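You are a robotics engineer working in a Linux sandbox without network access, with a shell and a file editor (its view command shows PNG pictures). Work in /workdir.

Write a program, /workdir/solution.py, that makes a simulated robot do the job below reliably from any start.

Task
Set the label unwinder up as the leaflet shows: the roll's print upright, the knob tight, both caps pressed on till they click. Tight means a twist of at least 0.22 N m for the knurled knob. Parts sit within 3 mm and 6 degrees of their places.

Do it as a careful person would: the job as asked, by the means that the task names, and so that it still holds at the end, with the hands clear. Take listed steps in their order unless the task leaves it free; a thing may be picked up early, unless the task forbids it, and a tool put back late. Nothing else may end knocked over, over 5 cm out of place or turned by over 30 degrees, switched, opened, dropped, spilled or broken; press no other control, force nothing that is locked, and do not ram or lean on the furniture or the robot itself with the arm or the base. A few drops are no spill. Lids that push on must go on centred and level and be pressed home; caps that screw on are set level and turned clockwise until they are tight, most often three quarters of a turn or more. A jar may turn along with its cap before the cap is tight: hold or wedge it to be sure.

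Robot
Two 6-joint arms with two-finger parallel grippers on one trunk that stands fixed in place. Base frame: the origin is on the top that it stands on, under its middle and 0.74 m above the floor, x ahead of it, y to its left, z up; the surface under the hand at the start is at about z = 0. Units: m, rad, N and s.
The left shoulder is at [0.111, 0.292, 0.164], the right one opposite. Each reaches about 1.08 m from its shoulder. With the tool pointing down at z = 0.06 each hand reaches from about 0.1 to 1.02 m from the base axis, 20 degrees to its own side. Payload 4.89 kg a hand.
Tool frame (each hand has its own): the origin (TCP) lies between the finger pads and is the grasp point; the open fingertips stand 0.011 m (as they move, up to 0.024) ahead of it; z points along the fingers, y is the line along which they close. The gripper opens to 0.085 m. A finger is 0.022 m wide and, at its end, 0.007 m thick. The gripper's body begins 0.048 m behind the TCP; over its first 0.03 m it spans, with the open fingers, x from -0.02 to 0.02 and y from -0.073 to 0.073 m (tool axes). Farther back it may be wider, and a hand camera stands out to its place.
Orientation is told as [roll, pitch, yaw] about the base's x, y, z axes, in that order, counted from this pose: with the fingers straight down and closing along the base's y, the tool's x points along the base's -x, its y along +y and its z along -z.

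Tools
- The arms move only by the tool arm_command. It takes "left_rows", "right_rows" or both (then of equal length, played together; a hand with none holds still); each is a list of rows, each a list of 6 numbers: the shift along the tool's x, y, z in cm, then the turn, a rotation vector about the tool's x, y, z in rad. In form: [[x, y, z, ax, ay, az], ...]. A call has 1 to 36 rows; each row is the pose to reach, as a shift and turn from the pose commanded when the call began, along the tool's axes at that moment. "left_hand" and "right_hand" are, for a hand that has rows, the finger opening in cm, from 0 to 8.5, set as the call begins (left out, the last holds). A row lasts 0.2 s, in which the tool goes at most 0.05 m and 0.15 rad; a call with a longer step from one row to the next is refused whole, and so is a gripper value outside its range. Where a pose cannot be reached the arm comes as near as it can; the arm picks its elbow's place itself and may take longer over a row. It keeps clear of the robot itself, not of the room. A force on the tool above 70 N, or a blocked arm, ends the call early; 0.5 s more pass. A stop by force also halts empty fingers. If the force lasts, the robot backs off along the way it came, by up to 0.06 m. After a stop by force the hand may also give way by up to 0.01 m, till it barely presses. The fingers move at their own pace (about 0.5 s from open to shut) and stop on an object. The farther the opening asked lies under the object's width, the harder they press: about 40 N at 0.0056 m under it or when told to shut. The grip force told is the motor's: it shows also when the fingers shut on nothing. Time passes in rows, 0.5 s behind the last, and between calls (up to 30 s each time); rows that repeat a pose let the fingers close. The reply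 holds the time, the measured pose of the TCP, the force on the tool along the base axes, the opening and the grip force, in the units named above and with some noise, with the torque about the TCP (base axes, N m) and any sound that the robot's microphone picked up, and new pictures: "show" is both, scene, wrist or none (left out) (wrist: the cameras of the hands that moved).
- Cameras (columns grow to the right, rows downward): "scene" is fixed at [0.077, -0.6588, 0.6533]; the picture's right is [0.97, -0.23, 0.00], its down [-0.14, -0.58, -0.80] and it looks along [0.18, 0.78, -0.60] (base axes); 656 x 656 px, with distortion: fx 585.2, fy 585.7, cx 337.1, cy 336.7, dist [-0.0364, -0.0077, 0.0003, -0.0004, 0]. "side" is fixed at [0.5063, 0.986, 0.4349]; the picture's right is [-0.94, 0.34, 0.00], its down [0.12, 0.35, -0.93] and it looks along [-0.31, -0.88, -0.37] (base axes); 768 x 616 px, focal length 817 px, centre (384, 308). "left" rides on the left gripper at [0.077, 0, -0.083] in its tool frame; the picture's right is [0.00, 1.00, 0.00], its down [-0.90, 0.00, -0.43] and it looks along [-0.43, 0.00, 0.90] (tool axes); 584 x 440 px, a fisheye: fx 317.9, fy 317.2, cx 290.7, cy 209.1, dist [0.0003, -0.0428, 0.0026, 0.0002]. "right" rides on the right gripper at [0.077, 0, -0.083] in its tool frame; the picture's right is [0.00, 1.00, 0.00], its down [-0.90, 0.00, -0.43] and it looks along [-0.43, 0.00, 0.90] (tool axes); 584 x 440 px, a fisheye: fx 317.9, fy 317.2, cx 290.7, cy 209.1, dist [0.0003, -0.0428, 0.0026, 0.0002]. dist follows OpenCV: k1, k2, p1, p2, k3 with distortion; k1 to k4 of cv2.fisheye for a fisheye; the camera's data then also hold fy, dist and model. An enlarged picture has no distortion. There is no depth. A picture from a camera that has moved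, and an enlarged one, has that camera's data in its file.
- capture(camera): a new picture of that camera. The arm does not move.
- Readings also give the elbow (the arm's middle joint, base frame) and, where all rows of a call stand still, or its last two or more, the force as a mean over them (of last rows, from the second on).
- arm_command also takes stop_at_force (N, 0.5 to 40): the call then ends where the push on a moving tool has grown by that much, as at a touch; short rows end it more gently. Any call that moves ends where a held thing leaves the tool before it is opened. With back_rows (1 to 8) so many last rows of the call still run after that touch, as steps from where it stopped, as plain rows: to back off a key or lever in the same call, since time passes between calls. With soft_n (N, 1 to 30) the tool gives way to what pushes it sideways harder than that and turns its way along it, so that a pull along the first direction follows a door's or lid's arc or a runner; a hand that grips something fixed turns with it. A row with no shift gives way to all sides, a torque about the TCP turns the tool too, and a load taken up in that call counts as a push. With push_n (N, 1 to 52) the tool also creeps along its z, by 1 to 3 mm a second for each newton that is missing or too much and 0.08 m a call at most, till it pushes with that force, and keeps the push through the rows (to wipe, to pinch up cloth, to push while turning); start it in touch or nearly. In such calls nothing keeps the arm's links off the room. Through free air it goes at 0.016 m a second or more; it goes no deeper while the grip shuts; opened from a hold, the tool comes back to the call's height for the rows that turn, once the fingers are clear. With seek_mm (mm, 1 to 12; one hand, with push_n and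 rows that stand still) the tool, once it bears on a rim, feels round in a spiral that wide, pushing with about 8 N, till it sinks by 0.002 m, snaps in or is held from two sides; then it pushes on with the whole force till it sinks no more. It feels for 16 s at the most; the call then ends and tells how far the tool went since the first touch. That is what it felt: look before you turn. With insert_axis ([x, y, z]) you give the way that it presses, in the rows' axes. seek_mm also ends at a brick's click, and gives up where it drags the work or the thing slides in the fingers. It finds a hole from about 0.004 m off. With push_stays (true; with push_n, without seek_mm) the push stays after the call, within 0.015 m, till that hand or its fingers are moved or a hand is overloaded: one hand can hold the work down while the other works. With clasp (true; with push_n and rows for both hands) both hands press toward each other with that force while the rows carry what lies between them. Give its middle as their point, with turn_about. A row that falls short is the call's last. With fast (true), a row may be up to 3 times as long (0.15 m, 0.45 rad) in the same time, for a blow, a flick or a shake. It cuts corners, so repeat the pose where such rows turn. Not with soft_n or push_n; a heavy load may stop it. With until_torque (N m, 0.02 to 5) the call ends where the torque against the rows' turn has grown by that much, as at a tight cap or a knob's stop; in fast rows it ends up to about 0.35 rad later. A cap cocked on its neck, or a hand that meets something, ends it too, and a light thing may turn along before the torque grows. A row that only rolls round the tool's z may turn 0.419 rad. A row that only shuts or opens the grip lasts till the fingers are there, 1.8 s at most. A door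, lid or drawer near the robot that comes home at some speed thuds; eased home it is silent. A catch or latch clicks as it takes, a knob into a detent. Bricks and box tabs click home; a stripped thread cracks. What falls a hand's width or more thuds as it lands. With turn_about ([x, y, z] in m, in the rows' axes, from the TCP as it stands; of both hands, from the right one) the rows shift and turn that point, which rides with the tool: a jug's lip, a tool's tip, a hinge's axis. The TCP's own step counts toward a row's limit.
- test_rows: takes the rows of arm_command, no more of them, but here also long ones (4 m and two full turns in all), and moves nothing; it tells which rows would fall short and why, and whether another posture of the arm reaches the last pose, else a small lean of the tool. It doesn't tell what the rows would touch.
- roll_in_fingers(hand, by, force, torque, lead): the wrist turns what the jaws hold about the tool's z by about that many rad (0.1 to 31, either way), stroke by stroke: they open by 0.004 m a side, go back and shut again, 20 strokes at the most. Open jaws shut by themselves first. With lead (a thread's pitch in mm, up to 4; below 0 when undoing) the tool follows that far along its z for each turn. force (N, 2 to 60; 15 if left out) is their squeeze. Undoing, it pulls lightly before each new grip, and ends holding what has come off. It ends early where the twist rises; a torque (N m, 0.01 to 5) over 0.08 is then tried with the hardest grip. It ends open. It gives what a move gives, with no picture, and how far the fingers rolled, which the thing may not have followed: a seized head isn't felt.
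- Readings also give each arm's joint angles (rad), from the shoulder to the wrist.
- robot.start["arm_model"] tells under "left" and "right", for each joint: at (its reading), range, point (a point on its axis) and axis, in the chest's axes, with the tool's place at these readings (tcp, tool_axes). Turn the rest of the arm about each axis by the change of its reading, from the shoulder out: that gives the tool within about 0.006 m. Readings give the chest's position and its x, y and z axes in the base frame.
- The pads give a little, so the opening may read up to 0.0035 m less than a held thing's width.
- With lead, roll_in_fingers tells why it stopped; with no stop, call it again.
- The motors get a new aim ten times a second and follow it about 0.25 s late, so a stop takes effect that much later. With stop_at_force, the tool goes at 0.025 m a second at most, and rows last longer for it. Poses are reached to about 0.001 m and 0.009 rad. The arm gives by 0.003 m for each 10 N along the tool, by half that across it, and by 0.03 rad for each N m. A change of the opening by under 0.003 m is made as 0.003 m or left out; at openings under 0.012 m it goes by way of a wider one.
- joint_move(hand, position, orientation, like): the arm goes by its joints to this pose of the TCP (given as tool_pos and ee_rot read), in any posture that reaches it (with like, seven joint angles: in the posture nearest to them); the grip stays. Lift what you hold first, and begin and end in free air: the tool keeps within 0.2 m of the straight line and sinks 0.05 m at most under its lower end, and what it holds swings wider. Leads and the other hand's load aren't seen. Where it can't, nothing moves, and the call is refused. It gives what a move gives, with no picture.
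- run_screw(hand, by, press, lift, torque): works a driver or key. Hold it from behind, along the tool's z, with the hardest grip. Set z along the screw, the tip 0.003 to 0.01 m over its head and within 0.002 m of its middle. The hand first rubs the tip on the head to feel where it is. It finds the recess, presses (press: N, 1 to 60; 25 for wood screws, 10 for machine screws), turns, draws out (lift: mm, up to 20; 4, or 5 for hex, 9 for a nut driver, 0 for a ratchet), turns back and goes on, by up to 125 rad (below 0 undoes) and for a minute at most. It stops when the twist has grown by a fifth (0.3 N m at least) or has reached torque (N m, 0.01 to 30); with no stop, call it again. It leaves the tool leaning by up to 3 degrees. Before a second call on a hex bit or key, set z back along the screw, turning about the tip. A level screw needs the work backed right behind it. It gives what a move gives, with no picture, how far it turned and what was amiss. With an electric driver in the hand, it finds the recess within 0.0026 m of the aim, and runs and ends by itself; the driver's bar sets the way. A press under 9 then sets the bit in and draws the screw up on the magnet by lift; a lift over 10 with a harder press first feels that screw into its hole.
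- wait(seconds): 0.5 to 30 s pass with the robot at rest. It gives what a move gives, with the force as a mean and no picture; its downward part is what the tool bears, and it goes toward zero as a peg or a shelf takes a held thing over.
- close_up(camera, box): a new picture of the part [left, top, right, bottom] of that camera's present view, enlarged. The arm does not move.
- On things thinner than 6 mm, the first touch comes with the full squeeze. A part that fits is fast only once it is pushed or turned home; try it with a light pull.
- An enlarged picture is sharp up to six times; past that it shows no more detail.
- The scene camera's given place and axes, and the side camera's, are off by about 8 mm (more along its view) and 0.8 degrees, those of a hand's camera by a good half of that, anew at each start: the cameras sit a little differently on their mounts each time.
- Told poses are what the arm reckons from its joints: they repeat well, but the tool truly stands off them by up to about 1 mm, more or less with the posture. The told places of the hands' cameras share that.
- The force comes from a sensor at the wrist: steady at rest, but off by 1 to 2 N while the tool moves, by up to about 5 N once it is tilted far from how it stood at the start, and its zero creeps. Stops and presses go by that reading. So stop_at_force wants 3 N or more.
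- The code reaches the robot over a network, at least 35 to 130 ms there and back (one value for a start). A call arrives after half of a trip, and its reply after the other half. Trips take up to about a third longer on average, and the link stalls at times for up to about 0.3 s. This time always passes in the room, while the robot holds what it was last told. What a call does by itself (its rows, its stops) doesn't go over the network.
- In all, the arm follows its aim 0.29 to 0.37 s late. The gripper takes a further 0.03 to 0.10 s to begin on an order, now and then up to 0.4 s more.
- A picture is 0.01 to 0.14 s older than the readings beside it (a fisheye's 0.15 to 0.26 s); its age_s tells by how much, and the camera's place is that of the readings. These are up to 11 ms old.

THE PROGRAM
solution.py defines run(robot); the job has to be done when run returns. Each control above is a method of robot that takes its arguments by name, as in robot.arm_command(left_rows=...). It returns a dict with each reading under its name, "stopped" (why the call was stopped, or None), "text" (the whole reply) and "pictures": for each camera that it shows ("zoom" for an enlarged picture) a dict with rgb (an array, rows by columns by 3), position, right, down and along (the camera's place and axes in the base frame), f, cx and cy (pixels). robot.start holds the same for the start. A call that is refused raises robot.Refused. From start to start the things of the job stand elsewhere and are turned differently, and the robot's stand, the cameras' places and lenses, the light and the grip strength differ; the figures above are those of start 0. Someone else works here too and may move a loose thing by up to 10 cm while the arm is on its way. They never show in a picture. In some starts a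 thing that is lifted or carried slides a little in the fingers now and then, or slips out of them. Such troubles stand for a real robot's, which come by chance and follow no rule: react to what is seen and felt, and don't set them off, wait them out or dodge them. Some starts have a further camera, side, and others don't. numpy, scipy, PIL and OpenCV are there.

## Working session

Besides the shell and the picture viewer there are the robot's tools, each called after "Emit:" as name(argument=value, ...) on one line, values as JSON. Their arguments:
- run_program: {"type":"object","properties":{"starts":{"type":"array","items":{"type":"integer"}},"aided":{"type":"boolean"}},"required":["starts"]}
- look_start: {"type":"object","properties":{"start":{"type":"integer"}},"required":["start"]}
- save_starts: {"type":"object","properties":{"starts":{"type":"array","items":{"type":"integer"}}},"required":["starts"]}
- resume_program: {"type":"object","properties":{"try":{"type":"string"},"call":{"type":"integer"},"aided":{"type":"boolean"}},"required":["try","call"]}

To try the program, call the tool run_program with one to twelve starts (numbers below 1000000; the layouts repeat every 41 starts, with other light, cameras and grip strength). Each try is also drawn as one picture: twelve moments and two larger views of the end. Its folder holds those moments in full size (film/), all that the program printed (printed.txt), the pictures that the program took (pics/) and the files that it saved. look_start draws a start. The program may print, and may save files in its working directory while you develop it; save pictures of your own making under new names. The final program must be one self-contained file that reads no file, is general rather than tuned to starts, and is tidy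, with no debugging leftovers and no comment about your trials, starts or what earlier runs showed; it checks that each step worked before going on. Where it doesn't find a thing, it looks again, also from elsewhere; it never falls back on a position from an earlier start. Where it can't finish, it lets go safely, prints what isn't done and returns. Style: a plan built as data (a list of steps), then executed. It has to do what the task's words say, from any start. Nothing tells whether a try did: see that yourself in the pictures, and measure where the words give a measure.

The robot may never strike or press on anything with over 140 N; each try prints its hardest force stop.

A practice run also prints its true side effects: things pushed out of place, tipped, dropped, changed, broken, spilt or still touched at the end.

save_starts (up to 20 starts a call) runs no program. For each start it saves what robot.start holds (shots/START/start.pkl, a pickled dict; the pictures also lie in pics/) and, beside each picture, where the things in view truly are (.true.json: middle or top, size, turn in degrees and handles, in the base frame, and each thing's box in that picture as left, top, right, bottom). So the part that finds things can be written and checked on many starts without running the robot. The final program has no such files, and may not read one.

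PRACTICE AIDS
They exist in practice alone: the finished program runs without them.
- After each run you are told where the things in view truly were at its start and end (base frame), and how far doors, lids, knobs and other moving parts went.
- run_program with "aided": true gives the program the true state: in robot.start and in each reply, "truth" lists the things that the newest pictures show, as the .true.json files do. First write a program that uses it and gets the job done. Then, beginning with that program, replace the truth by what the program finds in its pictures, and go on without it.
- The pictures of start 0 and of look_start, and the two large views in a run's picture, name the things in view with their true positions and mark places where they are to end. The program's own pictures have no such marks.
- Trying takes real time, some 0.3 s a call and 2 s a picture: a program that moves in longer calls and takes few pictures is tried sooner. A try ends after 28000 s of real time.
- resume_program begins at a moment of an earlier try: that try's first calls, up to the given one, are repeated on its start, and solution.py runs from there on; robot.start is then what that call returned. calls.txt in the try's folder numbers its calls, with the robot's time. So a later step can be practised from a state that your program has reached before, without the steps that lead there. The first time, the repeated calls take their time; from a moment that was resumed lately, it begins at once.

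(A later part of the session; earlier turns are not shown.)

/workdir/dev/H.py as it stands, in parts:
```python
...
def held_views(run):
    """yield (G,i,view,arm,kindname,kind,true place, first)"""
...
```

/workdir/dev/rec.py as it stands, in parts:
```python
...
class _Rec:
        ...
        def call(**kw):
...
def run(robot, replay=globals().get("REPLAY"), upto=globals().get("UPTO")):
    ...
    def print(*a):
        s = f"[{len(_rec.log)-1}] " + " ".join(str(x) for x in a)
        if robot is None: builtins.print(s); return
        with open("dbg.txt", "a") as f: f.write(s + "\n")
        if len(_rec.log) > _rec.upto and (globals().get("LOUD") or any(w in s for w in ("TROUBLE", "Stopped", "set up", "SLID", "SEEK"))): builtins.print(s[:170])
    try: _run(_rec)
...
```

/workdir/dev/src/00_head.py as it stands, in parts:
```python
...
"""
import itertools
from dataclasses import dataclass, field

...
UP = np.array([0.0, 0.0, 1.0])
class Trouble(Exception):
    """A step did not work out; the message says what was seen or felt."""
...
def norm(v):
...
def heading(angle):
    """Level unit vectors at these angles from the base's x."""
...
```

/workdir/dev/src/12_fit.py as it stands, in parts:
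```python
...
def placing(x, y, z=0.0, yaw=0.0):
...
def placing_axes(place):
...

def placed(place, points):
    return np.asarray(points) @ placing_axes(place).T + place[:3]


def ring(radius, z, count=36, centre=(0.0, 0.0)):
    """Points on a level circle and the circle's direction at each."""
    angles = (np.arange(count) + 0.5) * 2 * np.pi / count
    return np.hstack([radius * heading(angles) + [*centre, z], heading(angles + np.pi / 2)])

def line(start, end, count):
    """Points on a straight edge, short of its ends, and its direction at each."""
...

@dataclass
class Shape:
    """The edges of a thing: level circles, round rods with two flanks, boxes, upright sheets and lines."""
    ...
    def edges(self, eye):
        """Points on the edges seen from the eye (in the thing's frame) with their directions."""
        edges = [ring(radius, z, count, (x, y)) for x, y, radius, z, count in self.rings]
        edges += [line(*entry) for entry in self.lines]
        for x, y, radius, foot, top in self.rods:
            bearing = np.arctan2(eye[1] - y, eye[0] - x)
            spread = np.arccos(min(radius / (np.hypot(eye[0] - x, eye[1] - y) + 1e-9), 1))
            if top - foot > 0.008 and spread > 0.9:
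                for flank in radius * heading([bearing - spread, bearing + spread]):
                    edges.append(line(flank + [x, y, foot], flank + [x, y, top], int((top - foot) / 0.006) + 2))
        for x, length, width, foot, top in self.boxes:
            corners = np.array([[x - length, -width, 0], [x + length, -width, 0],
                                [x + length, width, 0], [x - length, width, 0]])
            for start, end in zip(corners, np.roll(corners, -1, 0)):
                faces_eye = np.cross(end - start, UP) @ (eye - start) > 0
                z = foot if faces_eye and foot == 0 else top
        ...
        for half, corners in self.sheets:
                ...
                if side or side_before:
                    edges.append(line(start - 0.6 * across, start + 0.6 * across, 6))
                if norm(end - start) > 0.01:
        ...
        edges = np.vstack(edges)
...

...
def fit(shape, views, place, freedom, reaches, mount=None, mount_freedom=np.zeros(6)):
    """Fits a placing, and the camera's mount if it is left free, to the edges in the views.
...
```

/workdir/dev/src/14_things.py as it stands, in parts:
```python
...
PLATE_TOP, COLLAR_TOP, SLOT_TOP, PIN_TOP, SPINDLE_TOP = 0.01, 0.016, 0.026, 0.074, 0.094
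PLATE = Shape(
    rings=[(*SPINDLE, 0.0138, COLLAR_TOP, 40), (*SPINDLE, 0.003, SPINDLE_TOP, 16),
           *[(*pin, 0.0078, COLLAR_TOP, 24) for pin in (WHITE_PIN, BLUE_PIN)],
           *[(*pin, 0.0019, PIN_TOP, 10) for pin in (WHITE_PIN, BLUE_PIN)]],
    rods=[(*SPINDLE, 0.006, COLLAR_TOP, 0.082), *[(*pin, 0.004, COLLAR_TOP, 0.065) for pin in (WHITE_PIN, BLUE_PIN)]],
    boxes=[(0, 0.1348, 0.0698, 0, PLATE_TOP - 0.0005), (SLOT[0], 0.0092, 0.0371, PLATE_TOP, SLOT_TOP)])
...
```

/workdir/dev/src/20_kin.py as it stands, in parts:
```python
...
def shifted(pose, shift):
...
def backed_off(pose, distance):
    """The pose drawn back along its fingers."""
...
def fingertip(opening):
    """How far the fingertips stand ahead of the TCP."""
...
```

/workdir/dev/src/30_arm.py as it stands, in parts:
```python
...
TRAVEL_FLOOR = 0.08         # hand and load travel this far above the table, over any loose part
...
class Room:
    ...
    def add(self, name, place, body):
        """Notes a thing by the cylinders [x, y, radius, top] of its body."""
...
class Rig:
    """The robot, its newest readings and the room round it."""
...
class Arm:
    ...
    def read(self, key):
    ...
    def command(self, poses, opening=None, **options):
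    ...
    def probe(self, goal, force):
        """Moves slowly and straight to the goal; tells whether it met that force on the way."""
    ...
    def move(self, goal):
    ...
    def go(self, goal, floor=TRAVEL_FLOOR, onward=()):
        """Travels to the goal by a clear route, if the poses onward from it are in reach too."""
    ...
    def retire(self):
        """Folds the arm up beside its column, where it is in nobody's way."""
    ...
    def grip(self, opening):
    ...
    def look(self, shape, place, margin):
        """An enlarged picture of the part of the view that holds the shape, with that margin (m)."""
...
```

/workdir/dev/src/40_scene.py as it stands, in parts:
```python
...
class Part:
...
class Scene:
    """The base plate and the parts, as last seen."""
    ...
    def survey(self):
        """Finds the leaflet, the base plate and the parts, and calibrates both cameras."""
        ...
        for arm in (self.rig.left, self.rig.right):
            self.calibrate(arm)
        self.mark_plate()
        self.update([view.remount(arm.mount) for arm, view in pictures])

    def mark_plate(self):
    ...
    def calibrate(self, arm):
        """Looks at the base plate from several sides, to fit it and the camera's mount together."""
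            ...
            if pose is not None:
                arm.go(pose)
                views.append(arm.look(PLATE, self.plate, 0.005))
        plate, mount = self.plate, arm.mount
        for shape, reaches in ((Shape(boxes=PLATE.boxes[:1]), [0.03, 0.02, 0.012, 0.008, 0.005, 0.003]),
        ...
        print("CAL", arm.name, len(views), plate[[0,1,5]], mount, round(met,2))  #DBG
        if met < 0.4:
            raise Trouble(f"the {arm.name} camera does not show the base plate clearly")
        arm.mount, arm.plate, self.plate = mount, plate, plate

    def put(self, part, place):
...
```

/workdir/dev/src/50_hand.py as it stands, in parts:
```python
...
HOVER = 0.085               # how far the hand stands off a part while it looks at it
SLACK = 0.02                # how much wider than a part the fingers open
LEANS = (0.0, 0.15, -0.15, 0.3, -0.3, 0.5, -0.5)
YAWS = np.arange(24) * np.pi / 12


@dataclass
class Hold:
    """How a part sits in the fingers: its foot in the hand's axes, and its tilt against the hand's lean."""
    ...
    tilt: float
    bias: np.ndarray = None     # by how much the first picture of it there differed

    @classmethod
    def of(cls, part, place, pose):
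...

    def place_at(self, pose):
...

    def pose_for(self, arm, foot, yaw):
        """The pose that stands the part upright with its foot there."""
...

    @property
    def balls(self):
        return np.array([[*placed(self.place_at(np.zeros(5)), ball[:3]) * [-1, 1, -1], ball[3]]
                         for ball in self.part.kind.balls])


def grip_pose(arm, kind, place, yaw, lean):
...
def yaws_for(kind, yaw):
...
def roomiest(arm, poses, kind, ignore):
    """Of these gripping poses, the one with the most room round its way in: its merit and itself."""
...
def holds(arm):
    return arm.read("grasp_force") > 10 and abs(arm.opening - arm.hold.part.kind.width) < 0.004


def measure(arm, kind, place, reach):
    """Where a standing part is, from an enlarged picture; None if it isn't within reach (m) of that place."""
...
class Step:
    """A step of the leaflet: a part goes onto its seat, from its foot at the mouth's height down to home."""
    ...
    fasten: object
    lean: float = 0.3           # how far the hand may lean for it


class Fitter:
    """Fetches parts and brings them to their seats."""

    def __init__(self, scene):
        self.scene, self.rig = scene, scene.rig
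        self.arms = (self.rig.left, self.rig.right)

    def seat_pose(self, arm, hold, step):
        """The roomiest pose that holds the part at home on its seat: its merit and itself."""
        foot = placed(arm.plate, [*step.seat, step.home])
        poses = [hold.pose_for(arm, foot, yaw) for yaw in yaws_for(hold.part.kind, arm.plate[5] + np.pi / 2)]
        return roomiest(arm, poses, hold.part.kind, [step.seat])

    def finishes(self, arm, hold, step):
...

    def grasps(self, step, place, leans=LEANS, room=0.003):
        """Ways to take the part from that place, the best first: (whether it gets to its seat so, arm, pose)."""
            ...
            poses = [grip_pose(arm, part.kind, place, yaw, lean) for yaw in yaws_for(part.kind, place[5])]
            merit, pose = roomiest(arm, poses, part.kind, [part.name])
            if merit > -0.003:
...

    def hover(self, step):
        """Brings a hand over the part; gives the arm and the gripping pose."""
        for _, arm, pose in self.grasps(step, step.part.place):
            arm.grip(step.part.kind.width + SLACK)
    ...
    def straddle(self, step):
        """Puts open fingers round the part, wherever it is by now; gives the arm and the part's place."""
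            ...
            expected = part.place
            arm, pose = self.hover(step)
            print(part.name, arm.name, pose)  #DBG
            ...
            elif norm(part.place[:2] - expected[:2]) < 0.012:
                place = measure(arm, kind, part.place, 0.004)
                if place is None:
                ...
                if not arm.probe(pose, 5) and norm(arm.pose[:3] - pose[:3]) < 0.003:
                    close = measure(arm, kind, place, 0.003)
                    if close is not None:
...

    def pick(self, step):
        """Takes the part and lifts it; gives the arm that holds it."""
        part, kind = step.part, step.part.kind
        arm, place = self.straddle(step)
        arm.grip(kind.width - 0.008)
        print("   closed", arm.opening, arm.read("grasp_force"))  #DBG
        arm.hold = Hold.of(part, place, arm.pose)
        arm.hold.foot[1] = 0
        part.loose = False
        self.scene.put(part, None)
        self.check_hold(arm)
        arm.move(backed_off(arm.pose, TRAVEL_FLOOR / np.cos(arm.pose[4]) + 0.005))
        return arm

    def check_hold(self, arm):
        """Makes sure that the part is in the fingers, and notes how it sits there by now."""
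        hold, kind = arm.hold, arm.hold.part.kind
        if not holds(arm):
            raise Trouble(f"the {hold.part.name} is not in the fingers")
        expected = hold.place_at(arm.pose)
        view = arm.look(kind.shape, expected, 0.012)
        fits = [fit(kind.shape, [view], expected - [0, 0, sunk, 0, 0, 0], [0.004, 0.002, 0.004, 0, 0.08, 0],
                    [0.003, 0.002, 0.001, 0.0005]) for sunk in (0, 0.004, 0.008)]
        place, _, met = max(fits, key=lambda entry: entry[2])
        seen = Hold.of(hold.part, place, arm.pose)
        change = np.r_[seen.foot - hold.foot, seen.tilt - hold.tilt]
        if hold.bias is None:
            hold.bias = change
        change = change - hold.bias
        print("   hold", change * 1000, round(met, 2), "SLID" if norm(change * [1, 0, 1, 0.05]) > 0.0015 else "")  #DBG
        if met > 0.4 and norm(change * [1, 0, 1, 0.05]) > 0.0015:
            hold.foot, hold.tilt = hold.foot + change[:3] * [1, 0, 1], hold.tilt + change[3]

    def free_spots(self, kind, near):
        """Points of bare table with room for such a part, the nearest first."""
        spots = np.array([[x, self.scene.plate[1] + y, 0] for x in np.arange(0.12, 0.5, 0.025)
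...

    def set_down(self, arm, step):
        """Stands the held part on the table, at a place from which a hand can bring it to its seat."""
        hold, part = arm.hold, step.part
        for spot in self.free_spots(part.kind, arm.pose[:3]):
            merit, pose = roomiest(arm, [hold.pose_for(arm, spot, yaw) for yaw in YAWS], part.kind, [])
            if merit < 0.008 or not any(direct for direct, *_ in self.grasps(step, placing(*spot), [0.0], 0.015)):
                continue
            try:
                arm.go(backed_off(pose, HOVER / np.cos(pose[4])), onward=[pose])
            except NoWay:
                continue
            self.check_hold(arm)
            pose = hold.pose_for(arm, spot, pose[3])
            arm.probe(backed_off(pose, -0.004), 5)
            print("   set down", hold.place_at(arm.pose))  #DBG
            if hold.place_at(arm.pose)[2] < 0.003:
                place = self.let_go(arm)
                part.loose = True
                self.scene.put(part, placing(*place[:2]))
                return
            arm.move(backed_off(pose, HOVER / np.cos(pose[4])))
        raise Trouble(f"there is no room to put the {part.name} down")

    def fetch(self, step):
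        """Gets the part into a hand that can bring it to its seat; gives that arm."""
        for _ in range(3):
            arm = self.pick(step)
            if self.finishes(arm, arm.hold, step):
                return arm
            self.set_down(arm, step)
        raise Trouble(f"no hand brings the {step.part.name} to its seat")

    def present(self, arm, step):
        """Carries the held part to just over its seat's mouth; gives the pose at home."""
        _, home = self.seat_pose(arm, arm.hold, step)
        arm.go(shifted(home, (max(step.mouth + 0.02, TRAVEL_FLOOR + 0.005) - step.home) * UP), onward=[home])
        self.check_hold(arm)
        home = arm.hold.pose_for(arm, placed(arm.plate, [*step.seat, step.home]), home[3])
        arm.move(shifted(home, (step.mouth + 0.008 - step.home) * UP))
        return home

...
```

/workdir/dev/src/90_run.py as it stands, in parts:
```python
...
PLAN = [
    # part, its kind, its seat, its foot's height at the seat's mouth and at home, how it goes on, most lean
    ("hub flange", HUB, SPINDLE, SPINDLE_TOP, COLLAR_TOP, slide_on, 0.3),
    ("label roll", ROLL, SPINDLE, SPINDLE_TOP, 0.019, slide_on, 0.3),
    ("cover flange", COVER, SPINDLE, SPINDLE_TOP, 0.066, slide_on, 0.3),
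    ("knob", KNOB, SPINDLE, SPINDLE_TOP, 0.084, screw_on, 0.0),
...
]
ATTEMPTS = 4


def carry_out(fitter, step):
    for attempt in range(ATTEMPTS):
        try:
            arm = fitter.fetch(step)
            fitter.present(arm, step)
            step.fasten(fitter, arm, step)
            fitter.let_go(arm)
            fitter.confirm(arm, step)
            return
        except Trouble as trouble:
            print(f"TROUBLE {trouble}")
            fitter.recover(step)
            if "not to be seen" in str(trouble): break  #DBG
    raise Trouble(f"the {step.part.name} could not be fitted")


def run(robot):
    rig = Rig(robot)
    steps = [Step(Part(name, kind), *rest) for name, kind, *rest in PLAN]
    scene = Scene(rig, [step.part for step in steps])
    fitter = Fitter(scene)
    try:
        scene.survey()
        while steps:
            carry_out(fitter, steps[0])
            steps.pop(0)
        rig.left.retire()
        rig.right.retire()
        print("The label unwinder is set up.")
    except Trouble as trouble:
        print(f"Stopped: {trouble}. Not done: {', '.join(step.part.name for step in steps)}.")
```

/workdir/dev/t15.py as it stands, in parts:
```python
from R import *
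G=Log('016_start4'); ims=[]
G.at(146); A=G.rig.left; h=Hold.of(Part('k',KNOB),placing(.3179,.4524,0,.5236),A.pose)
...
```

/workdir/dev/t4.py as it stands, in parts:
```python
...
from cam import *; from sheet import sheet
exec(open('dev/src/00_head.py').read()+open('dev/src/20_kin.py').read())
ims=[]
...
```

```bash
cd /workdir/dev; python3 - <<'E'
p='src/12_fit.py'; s=open(p).read()
s=s.rstrip()+'''


def best_fit(shape, view, starts, freedom, reach=0.003):
    """The best of the fits begun at several placings: its placing and the share of edges met."""
    reaches = [reach, 0.002, 0.001, 0.0005, 0.0003]
    place, _, met = max((fit(shape, [view], start, freedom, reaches) for start in starts), key=lambda entry: entry[2])
    return place, met


'''
s=s.replace("edges.append(line(start - 0.6 * across, start + 0.6 * across, 6))","edges.append(line(start - 0.6 * across, start + 0.6 * across, 10))")
s=s.replace('''def placed(place, points):
    return np.asarray(points) @ placing_axes(place).T + place[:3]
''','''def placed(place, points):
    return np.asarray(points) @ placing_axes(place).T + place[:3]


def nudged(place, shifts):
    """The placing shifted along its own axes, by each of the shifts."""
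    return [np.r_[placed(place, shift), place[3:]] for shift in shifts]
''')
open(p,'w').write(s)

p='src/40_scene.py'; s=open(p).read()
s=s.replace('''                arm.go(pose)
                views.append(arm.look(PLATE, self.plate, 0.005))
''','''                with contextlib.suppress(NoWay):
                    arm.go(pose)
                    views.append(arm.look(PLATE, self.plate, 0.005))
''').replace('''        if met < 0.4:
            raise Trouble(f"the {arm.name} camera does not show the base plate clearly")
        arm.mount, arm.plate, self.plate = mount, plate, plate
''','''        if len(views) > 1 and met > 0.35:
            arm.mount, arm.plate, self.plate = mount, plate, plate
''').replace('''            self.calibrate(arm)
''','''            self.calibrate(arm)
        if self.rig.left.plate is None and self.rig.right.plate is None:
            raise Trouble("no camera shows the base plate clearly")
''')
open(p,'w').write(s)
p='src/00_head.py'; s=open(p).read()
s=s.replace("import itertools\n","import contextlib\nimport itertools\n")
open(p,'w').write(s)

p='src/50_hand.py'; s=open(p).read()
s=s.replace('''    bias: np.ndarray = None     # by how much the first picture of it there differed
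''','''    bias: np.ndarray = None     # by how much the first picture of it there differed
    met: float = 0.0            # the share of its edges that showed in that picture
''')
s=s.replace('''    return arm.read("grasp_force") > 10 and abs(arm.opening - arm.hold.part.kind.width) < 0.004
''','''    width = arm.hold.part.kind.width
    return arm.read("grasp_force") > 10 and abs(arm.opening - width) < min(0.004, width / 2)
''')
a=s.index('def measure('); b=s.index('@dataclass\nclass Step')
s=s[:a]+'''def measure(view, kind, place, reach):
    """Where the view shows a part standing; None if it isn't within about reach (m) of that place."""
    if kind.round:
        shifts, turn = [[0, 0, 0], *reach * heading(np.arange(4) * np.pi / 2)], 0
    else:
        shifts, turn = np.outer(np.linspace(-2, 2, 7), [reach, 0, 0]), 20 * reach
    place, met = best_fit(kind.shape, view, nudged(place, shifts), [reach, reach, 0, 0, 0, turn], reach)
    print("   measure", place[[0,1,5]], round(met,2))  #DBG
    return place if met > 0.35 else None


'''+s[b:]
s=s.replace("self.arms = (self.rig.left, self.rig.right)\n","""
    @property
    def arms(self):
        return [arm for arm in (self.rig.left, self.rig.right) if arm.plate is not None]
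""").replace("scene, scene.rig\n        \n","scene, scene.rig\n\n")
s=s.replace("place = measure(arm, kind, part.place, 0.004)","place = measure(arm.look(kind.shape, part.place, 0.008), kind, part.place, 0.004)")
s=s.replace("close = measure(arm, kind, place, 0.003)","close = measure(arm.look(kind.shape, place, 0.006), kind, place, 0.002)")
a=s.index('    def pick('); b=s.index('    def free_spots(')
s=s[:a]+'''    def pick(self, step):
        """Takes the part and lifts it; gives the arm that holds it."""
        part, kind = step.part, step.part.kind
        arm, place = self.straddle(step)
        arm.grip(kind.width - 0.008)
        print("   closed", arm.opening, arm.read("grasp_force"))  #DBG
        hold = arm.hold = Hold.of(part, place, arm.pose)
        hold.foot[1] = 0
        view = arm.look(kind.shape, hold.place_at(arm.pose), 0.012)
        place = measure(view, kind, hold.place_at(arm.pose), 0.002)
        if place is None or not holds(arm):
            arm.hold = None
            raise Trouble(f"the {part.name} did not come into the fingers")
        hold.foot[0] = Hold.of(part, place, arm.pose).foot[0]
        hold.bias, hold.met = hold.change_in(view, arm.pose, [[0, 0, 0]])
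        part.loose = False
        self.scene.put(part, None)
        arm.move(backed_off(arm.pose, TRAVEL_FLOOR / np.cos(arm.pose[4]) + 0.005))
        return arm

    def check_hold(self, arm):
        """Makes sure that the part is in the fingers, and notes how it sits there by now."""
        hold, kind = arm.hold, arm.hold.part.kind
        if not holds(arm):
            raise Trouble(f"the {hold.part.name} is no longer in the fingers")
        view = arm.look(kind.shape, hold.place_at(arm.pose), 0.012)
        change, met = hold.change_in(view, arm.pose, [[0, 0, 0]])
        if met < 0.85 * hold.met or not kind.round:
            change, met = hold.change_in(view, arm.pose, SLIDES)
        change -= hold.bias
        print("   hold", (change * 1000).round(1), round(met, 2), round(hold.met, 2), "SLID" if norm(change * [1, 1, 0.04]) > 0.0015 else "")  #DBG
        if met > 0.6 * hold.met and norm(change * [1, 1, 0.04]) > 0.0015:
            hold.foot, hold.tilt = hold.foot + [change[0], 0, change[1]], hold.tilt + change[2]

'''+s[b:]
s=s.replace('''    @property
    def balls(self):
        return np.array([[*placed(''','''    def change_in(self, view, pose, shifts):
        """How the view shows it to sit otherwise (ahead, up, tilt), and the share of its edges met."""
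        starts = nudged(self.place_at(pose), shifts)
        place, met = best_fit(self.part.kind.shape, view, starts, [0.003, 0.003, 0.004, 0, 0.04, 0])
        seen = Hold.of(self.part, place, pose)
        return np.r_[(seen.foot - self.foot)[::2], seen.tilt - self.tilt], met

    @property
    def balls(self):
        return np.array([[*placed(''')
s=s.replace('''YAWS = np.arange(24) * np.pi / 12
''','''YAWS = np.arange(24) * np.pi / 12
SLIDES = [[x, 0, z] for z in (0, -0.003, 0.003, -0.006, -0.009, -0.012, -0.016) for x in (0, -0.003, 0.003)]
''')
a=s.index('    def set_down('); 
s=s[:a]+'''    def set_down(self, arm, step):
        """Stands the held part on the table, at a place from which a hand can bring it to its seat."""
        hold, part = arm.hold, step.part
        for spot in self.free_spots(part.kind, arm.pose[:3]) if part.kind.round else []:
            merit, pose = roomiest(arm, [hold.pose_for(arm, spot, yaw) for yaw in YAWS], part.kind, [])
            if merit < 0.008 or not any(direct for direct, *_ in self.grasps(step, placing(*spot), [0.0], 0.015)):
                continue
            try:
                arm.go(backed_off(pose, HOVER / np.cos(pose[4])), onward=[pose])
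            except NoWay:
                continue
            self.check_hold(arm)
            arm.probe(shifted(hold.pose_for(arm, spot, pose[3]), -0.004 * UP), 5)
            print("   set down", hold.place_at(arm.pose))  #DBG
            if hold.place_at(arm.pose)[2] > 0.004:
                raise Trouble(f"something is in the way under the {part.name}")
            place = self.let_go(arm)
            part.loose = True
            self.scene.put(part, placing(*place[:2]))
            return
        raise Trouble(f"there is no room to put the {part.name} down")

    def fetch(self, step):
        """Gets the part into a hand that can bring it to its seat; gives that arm."""
        for _ in range(3):
            arm = next((arm for arm in self.arms if arm.hold), None) or self.pick(step)
            if self.finishes(arm, arm.hold, step):
                return arm
            self.set_down(arm, step)
        raise Trouble(f"no hand brings the {step.part.name} to its seat")

    def present(self, arm, step):
        """Carries the held part to just over its seat's mouth."""
        _, home = self.seat_pose(arm, arm.hold, step)
        arm.go(shifted(home, (max(step.mouth + 0.02, TRAVEL_FLOOR + 0.005) - step.home) * UP), onward=[home])
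        self.check_hold(arm)
        arm.move(arm.hold.pose_for(arm, placed(arm.plate, [*step.seat, step.mouth + 0.008]), home[3]))

    def let_go(self, arm):
        """Opens the fingers and draws them clear; gives the place where the part was left."""
        kind, place = arm.hold.part.kind, arm.hold.place_at(arm.pose)
        arm.grip(kind.width + 0.014)
        arm.hold = None
        arm.move(backed_off(arm.pose, max(0.05, 0.15 - arm.pose[2])))
        return place

    def seen_at_seat(self, arm, step):
        """The part's placing on its seat as that arm's camera shows it, or None."""
        kind, home = step.part.kind, step.place(arm)
        starts = nudged(home, np.outer(np.arange(0, 0.01, 0.003), UP))
        view = arm.look(kind.shape, starts[1], 0.012)
        place, met = best_fit(kind.shape, view, starts, [0.001, 0.001, 0.003, 0.02, 0.02, 0], 0.002)
        print("   at seat", ((place - home) * 1000).round(1), round(met, 2))  #DBG
        return place if met > 0.3 and norm(place[:2] - home[:2]) < 0.003 else None

    def confirm(self, arm, step):
        """Checks by sight that the part sits at home, and notes it there."""
        place = self.seen_at_seat(arm, step)
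        if place is None or abs(place[2] - step.home) > 0.003:
            raise Trouble(f"the {step.part.name} does not show at its seat")
        self.rig.room.add(step.seat, step.place(arm), step.part.kind.body)

    def withdraw(self, arm):
        """Brings a hand straight up, with its part if it still holds one; tells whether it does."""
        if arm.hold and holds(arm):
            arm.move(shifted(arm.pose, max(SPINDLE_TOP + 0.02 - arm.hold.place_at(arm.pose)[2], 0) * UP))
            return True
        arm.hold = None
        if not arm.resting:
            arm.grip(arm.opening + 0.014)
            arm.move(backed_off(arm.pose, max(0.17 - arm.pose[2], 0)))
        return False

    def recover(self, step):
        """Finds out where the part is after a mishap; gives an arm over its seat if it is there."""
        if any([self.withdraw(arm) for arm in self.arms]) or step.part.loose:
            return None
        arm, _ = self.hover(step, step.place(self.arms[0]), step.seat)
        if self.seen_at_seat(arm, step) is not None:
            return arm
        step.part.loose = True
        return None


'''
s=s.replace('''    lean: float = 0.3           # how far the hand may lean for it
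''','''    lean: float = 0.3           # how far the hand may lean for it

    def place(self, arm):
        return placing(*placed(arm.plate, [*self.seat, self.home]), arm.plate[5] + np.pi / 2)
''')
s=s.replace('''    def grasps(self, step, place, leans=LEANS, room=0.003):''','''    def grasps(self, step, place, leans=LEANS, room=0.003, under=None):''')
s=s.replace("merit, pose = roomiest(arm, poses, part.kind, [part.name])","merit, pose = roomiest(arm, poses, part.kind, [part.name, under])")
s=s.replace('''    def hover(self, step):
        """Brings a hand over the part; gives the arm and the gripping pose."""
        for _, arm, pose in self.grasps(step, step.part.place):''','''    def hover(self, step, place, under=None):
        """Brings a hand over the part at that place; gives the arm and the gripping pose."""
        for _, arm, pose in self.grasps(step, place, under=under):''')
s=s.replace("arm, pose = self.hover(step)","arm, pose = self.hover(step, expected)")
s=s.replace('''        foot = placed(arm.plate, [*step.seat, step.home])
        poses = [hold.pose_for(arm, foot, yaw) for yaw in yaws_for(hold.part.kind, arm.plate[5] + np.pi / 2)]
''','''        home = step.place(arm)
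        poses = [hold.pose_for(arm, home[:3], yaw) for yaw in yaws_for(hold.part.kind, home[5])]
''')
open(p,'w').write(s)
E
cat > src/60_steps.py <<'E'
# ---------------------------------------------------------------- fastening
# Each begins with the part held just over its seat, or with an open hand over the part on its seat.

THREAD_PITCH = 1.25         # mm
KNOB_TORQUE = 0.33          # N m, well over the 0.22 that counts as tight


def short_of(arm, height):
    """How far the held part's foot is above that height."""
    return arm.hold.place_at(arm.pose)[2] - height


def clicked(arm):
    sounds = [sound for sound in arm.rig.sounds if sound in ("snap", "pop")]
    return sounds[-1:] == ["snap"]


def lower(fitter, arm, height, slack, force):
    """Lowers the held part till it bears within slack of that height, feeling for the way in if need be."""
    for _ in range(3):
        touched = arm.probe(shifted(arm.pose, -(short_of(arm, height) + 0.004) * UP), force)
        touched = touched or arm.read("contact_force")[2] > 0.7 * force
        print("   lower", touched, round(short_of(arm, height) * 1000, 1), arm.rig.reply.get("heard"))  #DBG
        if clicked(arm):
            return
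        if not holds(arm) or not touched or short_of(arm, height) > slack:
            fitter.check_hold(arm)
        if short_of(arm, height) < -0.0035:
            break
        if touched and short_of(arm, height) < slack:
            return
        if touched:
            arm.command([arm.pose] * 3, push_n=force + 2, seek_mm=4, insert_axis=(-UP @ arm.axes).tolist())
            print("   SEEK", round(short_of(arm, height) * 1000, 1), arm.rig.reply["stopped"])  #DBG
    raise Trouble(f"the {arm.hold.part.name} does not go on")


def slide_on(fitter, arm, step):
    if arm.hold:
        lower(fitter, arm, step.home, 0.0018, 8)
        fitter.let_go(arm)


def press_on(fitter, arm, step):
    """Presses a cap on till it clicks: in the fingers, and if that is not enough, from above."""
    if arm.hold:
        lower(fitter, arm, step.home, 0.005, 14)
        fitter.let_go(arm)
    if clicked(arm):
        return
    top = step.place(arm)[:3] + step.part.kind.height * UP
    pose = backed_off(np.r_[top, arm.pose[3:]], fingertip(0))
    arm.grip(0)
    arm.move(shifted(pose, 0.02 * UP))
    arm.probe(shifted(pose, -0.015 * UP), 32)
    print("   TOP PRESS", (arm.pose - pose)[2], arm.read("contact_force"), arm.rig.sounds)  #DBG
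    arm.move(shifted(pose, 0.05 * UP))
    arm.grip(step.part.kind.width + SLACK)
    if not clicked(arm):
        raise Trouble(f"the {step.part.name} does not click")


def screw_on(fitter, arm, step):
    """Sets the knob on its thread and turns it till it is tight."""
    kind = step.part.kind
    if arm.hold:
        lower(fitter, arm, step.mouth - 0.003, 0.0018, 5)
    else:
        place = fitter.seen_at_seat(arm, step)
        if place is None or arm.probe(grip_pose(arm, kind, np.r_[step.place(arm)[:2], place[2:]], arm.pose[3], 0), 5):
            raise Trouble(f"the fingers do not get round the {step.part.name}")
        arm.hold = Hold.of(step.part, place, arm.pose)
    for _ in range(3):
        reply = arm.rig.call("roll_in_fingers", hand=arm.name, by=28, force=20, torque=KNOB_TORQUE, lead=THREAD_PITCH)
        print("   roll", reply["fingers rolled"], reply["stopped"], round(short_of(arm, step.home) * 1000, 1))  #DBG
        if reply["stopped"] or short_of(arm, step.home) < -0.003:
            break
    arm.grip(kind.width - 0.008)
    before = arm.pose
    twisted = arm.command([before - [0, 0, 0, 0.02 * row, 0] for row in range(1, 11)], until_torque=0.9 * KNOB_TORQUE)
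    print("   twist", twisted["stopped"], (arm.pose - before)[3], arm.read("wrist_torque"))  #DBG
    tight = "torque" in (twisted["stopped"] or "")
    if tight and short_of(arm, step.home) > 0.004:
        arm.rig.call("roll_in_fingers", hand=arm.name, by=-28, force=20, lead=-THREAD_PITCH)
        raise Trouble(f"the {step.part.name} sat askew on its thread")
    fitter.let_go(arm)
    if not tight:
        raise Trouble(f"the {step.part.name} does not come tight")


E
python3 - <<'E'
p='/workdir/dev/src/90_run.py'; s=open(p).read()
a=s.index('def carry_out')
s=s[:a]+'''def carry_out(fitter, step):
    fitter.rig.sounds.clear()
    for attempt in range(ATTEMPTS):
        try:
            arm = fitter.recover(step) if attempt else None
            if arm is None:
                arm = fitter.fetch(step)
                fitter.present(arm, step)
            step.fasten(fitter, arm, step)
            fitter.confirm(arm, step)
            return
        except Trouble as trouble:
            print(f"TROUBLE {trouble}")
            if "not to be seen" in str(trouble): break  #DBG
    raise Trouble(f"the {step.part.name} could not be fitted")


def run(robot):
    rig = Rig(robot)
    steps = [Step(Part(name, kind), *rest) for name, kind, *rest in PLAN]
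    scene = Scene(rig, [step.part for step in steps])
    fitter = Fitter(scene)
    try:
        scene.survey()
        while steps:
            carry_out(fitter, steps[0])
            steps.pop(0)
        rig.left.retire()
        rig.right.retire()
        print("The label unwinder is set up.")
    except Trouble as trouble:
        print(f"Stopped: {trouble}. Not done: {', '.join(step.part.name for step in steps)}.")

'''
s=s.replace("ATTEMPTS = 4","ATTEMPTS = 5")
open(p,'w').write(s)
E
sed -i 's/("TROUBLE", "Stopped", "set up", "SLID", "SEEK")/("TROUBLE", "Stopped", "set up", "SLID", "SEEK", "TOP PRESS")/' rec.py
cat > t.py <<'E'
from H import *
for run in ['016_start2','016_start4','016_start6']:
    print(run); n=0
    for G,i,v,A,kn,K,place,t,first in held_views(run):
        if i>320 and run[-1]=='2': break
        P=A.pose
        if first:
            t0=time.time()
            q=place+[.002*np.cos(P[3]),.002*np.sin(P[3]),0,0,0,0]; q[2]=K.foot
            p=measure(v,K,q,.002)
            if p is None: print('NONE',kn); p=place
            hold=Hold.of(Part('',K),p,P); hold.foot[1]=0; f0=Hold.of(Part('',K),place,P).foot
            hold.bias,hold.met=hold.change_in(v,P,[[0,0,0]]); print(i,kn,'first err',((hold.foot-f0)*1000).round(1),'bias',(hold.bias*1000).round(1),round(hold.met,2),round(time.time()-t0,1))
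            continue
        t0=time.time();c,met=hold.change_in(v,P,SLIDES)
        print(i,kn,'true',((Hold.of(hold.part,place,P).foot-f0)*1000).round(0)[::2],t['tilt'],'|',((c-hold.bias)*[1000,1000,57]).round(1),round(met,2),round(time.time()-t0,1))
E
python3 t.py | grep -v measure
```

```text
016_start2
81 hub first err [ 1.1 -0.1 -0. ] bias [-0.6  0.2  7. ] 0.83 0.0
85 hub true [ 0. -0.] 0 | [-0.7 -0.4  0.2] 0.8 0.1
100 roll first err [ 0.2 -0.4  0. ] bias [ 0.2  0.1 -6. ] 0.68 0.0
104 roll true [0. 0.] 0 | [-0.   0.2  0.1] 0.68 0.1
124 cover first err [-0.4  0.3 -0. ] bias [ 0.  -0.1 -0.5] 0.64 0.0
128 cover true [0. 0.] 0 | [ 0.3  0.1 -0. ] 0.71 0.1
143 knob first err [ 0.4  0.2 -0.5] bias [  0.4  -0.2 -16.9] 0.63 0.1
147 knob true [-0. -1.] 1 | [-1.6  0.8  1.8] 0.7 0.2
167 guide first err [ 0.2 -0.1 -0. ] bias [-0.1  0.3 -4.5] 0.72 0.0
171 guide true [-0.  0.] 0 | [-0.1 -0.1  0. ] 0.75 0.2
186 guide first err [-0.3 -0.2 -0. ] bias [-0.1  0.1  1.2] 0.69 0.1
190 guide true [-0.  0.] 1 | [-0.2 -0.1  0. ] 0.64 0.2
205 cap first err [-0.6  0.   0. ] bias [ 0.1 -0.1 -2.6] 0.89 0.0
209 cap true [-0. -0.] 0 | [ 0.1  0.1 -0.1] 0.9 0.2
224 cap first err [-0.  -0.1 -0. ] bias [-0.5  0.8 -0.9] 0.96 0.0
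228 cap true [-1.  0.] 0 | [-0.2 -0.3 -0.1] 0.98 0.2
285 peel first err [-0.1  0.1  0. ] bias [-0.3  0.5 -0.4] 0.64 0.1
289 peel true [0. 1.] 0 | [-0.3  0.4 -0.1] 0.69 0.1
292 peel true [-1. -0.] 2 | [-0.5  0.2 -0. ] 0.62 0.1
295 peel true [-1.  0.] 0 | [-3.8  2.   1.6] 0.67 0.1
298 peel true [-1.  0.] 0 | [-2.7  1.3  1.3] 0.7 0.1
301 peel true [ 1. -0.] 1 | [-4.4  2.6  1.9] 0.52 0.1
306 peel true [-2.  1.] 2 | [ 0.2  0.4 -0.2] 0.6 0.1
311 peel true [ 0. -0.] 0 | [ 0.3  0.  -0.3] 0.77 0.1
316 peel true [-1.  0.] 0 | [ 0.3 -0.  -0.1] 0.78 0.1
016_start4
82 hub first err [1.  0.6 0. ] bias [-0.6  0.1  9.6] 0.88 0.0
86 hub true [-1. -1.] 0 | [-0.1 -0.6  0.1] 0.79 0.1
105 roll first err [-0.9 -0.3  0.3] bias [ 0.2 -0.1 -3.9] 0.72 0.0
110 roll true [-1. -0.] 0 | [-0.3 -0.3  0.1] 0.69 0.1
125 cover first err [ 0.4 -0.2  0. ] bias [-0.2  0.3 -3.2] 0.63 0.0
129 cover true [-0. -0.] 0 | [ 0.1 -0.1  0. ] 0.66 0.1
132 cover true [ 0. -0.] 0 | [-0.4  0.4  0. ] 0.58 0.1
147 knob first err [ 0.5  0.3 -0.5] bias [-0.  -0.1  9.9] 0.61 0.0
151 knob true [ 0. -0.] 3 | [ 0.1 -0.3 -0.2] 0.62 0.2
154 knob true [ 1. -0.] 6 | [-0.8  0.7  0.2] 0.61 0.2
158 knob true [-0. -1.] 3 | [-0.2 -0.5 -0.7] 0.66 0.2
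171 knob first err [ 0.8 -0.1 -0.5] bias [-0.3  0.5 -9.4] 0.62 0.0
175 knob true [0. 1.] 2 | [-1.1  1.6  1.6] 0.7 0.2
195 guide first err [0.6 0.1 0. ] bias [ 0.1  0.1 -4.3] 0.66 0.0
199 guide true [ 1. -5.] 0 | [ 0.3 -5.2 -0.1] 0.73 0.2
214 guide first err [ 0.4 -0.8 -0. ] bias [-0.6  0.6  1.5] 0.78 0.0
218 guide true [-0.  0.] 0 | [-0.3 -0.3 -0. ] 0.82 0.2
233 cap first err [ 0.9  0.3 -0. ] bias [-0.7  1.1 -1.4] 0.92 0.0
237 cap true [0. 1.] 1 | [ 0.1  0.  -0.1] 0.97 0.2
240 cap true [0. 1.] 0 | [ 0.1  0.3 -0.3] 0.99 0.2
242 cap true [0. 1.] 0 | [ 0.2  0.3 -0.5] 0.97 0.2
244 cap true [-0.  3.] 0 | [-0.4  2.   0.3] 0.99 0.2
258 cap first err [0.5 0.3 0. ] bias [-0.9  1.5 -3.9] 0.99 0.0
262 cap true [0. 1.] 0 | [ 0.2 -0.1 -0.1] 0.98 0.2
277 peel first err [ 0.   0.8 -0. ] bias [-0.1  0.6 -4.2] 0.8 0.0
304 peel first err [0.2 0.8 0. ] bias [-0.3  0.9 -3.5] 0.86 0.1
379 peel first err [1.5 0.3 0. ] bias [-0.4  0.5  1.1] 0.7 0.0
383 peel true [1. 1.] 0 | [-0.6 -0.   3.2] 0.64 0.1
016_start6
82 hub first err [ 0.8 -0.3 -0. ] bias [-0.1 -0.1  5.1] 0.81 0.0
86 hub true [0. 0.] 0 | [-0.1 -0.1  0.3] 0.74 0.1
101 roll first err [0.2 0.1 0. ] bias [ 0.1  0.1 -3.3] 0.65 0.0
105 roll true [-0.  0.] 0 | [ 0.5 -0.3 -0.3] 0.76 0.1
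120 cover first err [ 0.8 -0.4  0. ] bias [-0.  0.  2.] 0.69 0.0
124 cover true [0. 0.] 0 | [-0.   0.2 -0.1] 0.65 0.1
139 knob first err [ 1.7  0.2 -0.5] bias [-0.9  1.   5.5] 0.66 0.0
143 knob true [ 0. -1.] 3 | [-0.4 -0.   0.2] 0.65 0.2
163 guide first err [1.2 0.4 0. ] bias [-0.1  0.1  0.1] 0.71 0.0
167 guide true [-0. -0.] 1 | [-0.5 -0.1 -0. ] 0.58 0.2
182 guide first err [-0.4  0.3  0. ] bias [ 0.  -0.2  4.2] 0.83 0.0
187 guide true [ 0. -0.] 0 | [ 1.4  0.2 -0.1] 0.81 0.2
202 cap first err [ 0.5 -0.1  0. ] bias [-0.3  0.4  1.1] 0.92 0.0
206 cap true [-0.  0.] 0 | [-0.2 -0.1 -0.2] 0.93 0.2
227 cap first err [ 0.   0.6 -0. ] bias [-0.3  0.5 -3.2] 0.8 0.0
231 cap true [-0.  0.] 1 | [0.5 0.  0.2] 0.94 0.2
234 cap true [0. 1.] 0 | [0.6 0.2 0.3] 0.97 0.1
236 cap true [-0.  2.] 0 | [-0.1  1.3  0.4] 0.96 0.1
238 cap true [-1.  4.] 0 | [-0.2  3.1  0.5] 0.93 0.2
240 cap true [-1.  4.] 0 | [-0.4  3.5  0.5] 0.92 0.1
245 cap true [0. 4.] 6 | [-0.1  3.7  0. ] 0.92 0.1
250 cap true [2. 4.] 14 | [-0.2  3.5  0.3] 0.88 0.1
255 cap true [2. 5.] 14 | [-0.1  3.9  0.3] 0.84 0.1
260 cap true [3. 5.] 14 | [-0.1  3.5  0.3] 0.95 0.1
265 cap true [3. 5.] 14 | [0.2 3.7 0.2] 0.89 0.1
271 cap true [3. 4.] 14 | [0.7 3.4 0.3] 0.87 0.1
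277 cap true [4. 6.] 25 | [0.5 3.7 0.1] 0.86 0.1
```

```bash
cd /workdir/dev; python3 - <<'E'
p='src/50_hand.py'; s=open(p).read()
s=s.replace('''    bias: np.ndarray = None     # by how much the first picture of it there differed
    met: float = 0.0            # the share of its edges that showed in that picture
''','''    sight: "Hold" = None        # the same as the hand's camera makes it out
    met: float = 0.0            # the share of its edges that the camera made out at first
''')
a=s.index('    def change_in('); b=s.index('    @property\n    def balls')
s=s[:a]+'''    def sighted(self, view, pose, shifts, play):
        """How the view shows the part to sit, within play (m) of one of these shifts, and the share of edges met."""
        starts = nudged(self.place_at(pose), shifts)
        place, met = best_fit(self.part.kind.shape, view, starts, [play, 0.002, play, 0.03, 12 * play, 0])
        return Hold.of(self.part, place, pose), met

'''+s[b:]
s=s.replace("hold.bias, hold.met = hold.change_in(view, arm.pose, [[0, 0, 0]])","hold.sight, hold.met = hold.sighted(view, arm.pose, [[0, 0, 0]], 0.002)")
a=s.index('        change, met = hold.change_in(view, arm.pose, [[0, 0, 0]])'); b=s.index('    def free_spots')
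s=s[:a]+'''        _, met_as_before = hold.sight.sighted(view, arm.pose, [[0, 0, 0]], 0.0002)
        sight, met = hold.sight.sighted(view, arm.pose, SLIDES, 0.003)
        print("   hold", ((sight.foot - hold.sight.foot) * 1000).round(1), round((sight.tilt - hold.sight.tilt) * 57, 1), round(hold.met, 2), round(met_as_before, 2), round(met, 2), "SLID" if met > max(0.6 * hold.met, met_as_before + 0.15) else "")  #DBG
        if met > max(0.6 * hold.met, met_as_before + 0.15):
            hold.foot = hold.foot + (sight.foot - hold.sight.foot) * [1, 0, 1]
            hold.tilt, hold.sight = hold.tilt + sight.tilt - hold.sight.tilt, sight

'''+s[b:]
open(p,'w').write(s)
E
cat > t.py <<'E'
from H import *
for run in ['016_start2','016_start4','016_start6']:
    print(run); n=0
    for G,i,v,A,kn,K,place,t,first in held_views(run):
        if i>320 and run[-1]=='2' or i>245 and run[-1]=='6': break
        P=A.pose
        if first:
            q=place+[.002*np.cos(P[3]),.002*np.sin(P[3]),0,0,0,0]; q[2]=K.foot
            p=measure(v,K,q,.002)
            hold=Hold.of(Part('',K),p,P); hold.foot[1]=0; f0=Hold.of(Part('',K),place,P).foot
            hold.sight,hold.met=hold.sighted(v,P,[[0,0,0]],.002)
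            continue
        _,m0=hold.sight.sighted(v,P,[[0,0,0]],.0002)
        s,m=hold.sight.sighted(v,P,SLIDES,.003)
        print(i,kn,'true',((Hold.of(hold.part,place,P).foot-f0)*1000).round(0)[::2],t['tilt'],'|',((s.foot-hold.sight.foot)*1000).round(1),round((s.tilt-hold.sight.tilt)*57,1),np.round([hold.met,m0,m],2),'SLID'*int(m>max(.6*hold.met,m0+.15)))
E
python3 t.py | grep -v measure
```

```text
016_start2
85 hub true [ 0. -0.] 0 | [-0.7  0.3 -0.4] 0.2 [0.83 0.79 0.79] 
104 roll true [0. 0.] 0 | [-0.1  0.1  0.3] 0.1 [0.69 0.68 0.68] 
128 cover true [0. 0.] 0 | [0.2 0.1 0.2] -0.0 [0.68 0.73 0.73] 
147 knob true [-0. -1.] 1 | [-0.7 -0.2  0. ] 1.1 [0.66 0.69 0.72] 
171 guide true [-0.  0.] 0 | [-0.1  0.1 -0.1] 0.0 [0.73 0.75 0.75] 
190 guide true [-0.  0.] 1 | [-0.4 -0.6  0. ] 0.0 [0.88 0.8  0.8 ] 
209 cap true [-0. -0.] 0 | [0.1 0.5 0.2] -0.1 [0.88 0.91 0.91] 
228 cap true [-1.  0.] 0 | [-0.2  0.2 -0.3] -0.1 [0.94 0.95 0.96] 
289 peel true [0. 1.] 0 | [-0.3  0.3  0.4] -0.1 [0.6  0.71 0.71] 
292 peel true [-1. -0.] 2 | [-0.5 -0.5  0.2] -0.0 [0.6  0.58 0.59] 
295 peel true [-1.  0.] 0 | [-3.8 -0.2  2. ] 1.6 [0.6  0.47 0.65] SLID
298 peel true [-1.  0.] 0 | [-2.7  0.1  1.3] 1.3 [0.6  0.41 0.65] SLID
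301 peel true [ 1. -0.] 1 | [-5.   0.4  2.9] 2.1 [0.6  0.38 0.48] 
306 peel true [-2.  1.] 2 | [ 0.2 -0.5  0.4] -0.2 [0.6  0.65 0.74] 
311 peel true [ 0. -0.] 0 | [0.3 0.1 0. ] -0.3 [0.6  0.77 0.77] 
316 peel true [-1.  0.] 0 | [ 0.3 -0.3 -0. ] -0.1 [0.6  0.78 0.78] 
016_start4
86 hub true [-1. -1.] 0 | [-0.1 -0.2 -0.6] 0.1 [0.88 0.81 0.8 ] 
110 roll true [-1. -0.] 0 | [-0.3  0.3 -0.3] 0.0 [0.75 0.73 0.73] 
129 cover true [-0. -0.] 0 | [-0.1 -0.9  0.2] 0.0 [0.66 0.68 0.67] 
132 cover true [ 0. -0.] 0 | [ 0.1 -0.6 -0.1] -0.0 [0.66 0.63 0.62] 
151 knob true [ 0. -0.] 3 | [-0.3 -0.2  0. ] 0.3 [0.69 0.72 0.73] 
154 knob true [ 1. -0.] 6 | [-0.1 -0.2 -0.1] 0.1 [0.69 0.78 0.77] 
158 knob true [-0. -1.] 3 | [-0.1 -0.5 -0.8] 0.1 [0.69 0.7  0.71] 
175 knob true [0. 1.] 2 | [-1.8 -0.3  2.3] 1.9 [0.69 0.68 0.78] 
199 guide true [ 1. -5.] 0 | [ 0.3 -0.  -5.2] -0.2 [0.67 0.3  0.82] SLID
218 guide true [-0.  0.] 0 | [-0.3 -0.2 -0.3] -0.0 [0.8  0.83 0.83] 
237 cap true [0. 1.] 1 | [ 0.  -0.2  0.1] -0.1 [0.92 0.99 0.99] 
240 cap true [0. 1.] 0 | [0.1 0.1 0.3] -0.3 [0.92 0.99 0.99] 
242 cap true [0. 1.] 0 | [0.2 0.1 0.3] -0.4 [0.92 0.97 0.97] 
244 cap true [-0.  3.] 0 | [-0.5 -0.2  2.1] 0.3 [0.92 0.74 0.97] SLID
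262 cap true [0. 1.] 0 | [ 0.2 -0.2 -0.1] -0.1 [0.96 0.98 0.98] 
383 peel true [1. 1.] 0 | [0.1 0.8 0.1] 0.1 [0.72 0.45 0.52] 
016_start6
86 hub true [0. 0.] 0 | [-0.   0.6 -0.1] 0.2 [0.81 0.78 0.78] 
105 roll true [-0.  0.] 0 | [ 0.8  0.1 -0.4] -0.4 [0.62 0.7  0.75] 
124 cover true [0. 0.] 0 | [ 0.1 -0.1  0.2] -0.1 [0.69 0.69 0.69] 
143 knob true [ 0. -1.] 3 | [-0.4  0.  -0.1] 0.2 [0.74 0.74 0.73] 
167 guide true [-0. -0.] 1 | [-0.7 -0.8  0. ] 0.1 [0.71 0.72 0.72] 
187 guide true [ 0. -0.] 0 | [1.4 0.4 0.2] -0.1 [0.83 0.79 0.8 ] 
206 cap true [-0.  0.] 0 | [-0.2 -0.2 -0.1] -0.2 [0.92 0.94 0.93] 
231 cap true [-0.  0.] 1 | [ 0.7  0.  -0.1] 0.1 [0.96 0.96 0.96] 
234 cap true [0. 1.] 0 | [ 0.6 -0.2  0.2] 0.2 [0.96 0.97 0.97] 
236 cap true [-0.  2.] 0 | [-0.1 -0.   1.3] 0.4 [0.96 0.96 0.96] 
238 cap true [-1.  4.] 0 | [-0.3 -0.2  3.1] 0.5 [0.96 0.57 0.95] SLID
240 cap true [-1.  4.] 0 | [-0.4 -0.1  3.5] 0.5 [0.96 0.32 0.93] SLID
245 cap true [0. 4.] 6 | [-0.1  0.1  3.7] 0.0 [0.96 0.18 0.92] SLID
```

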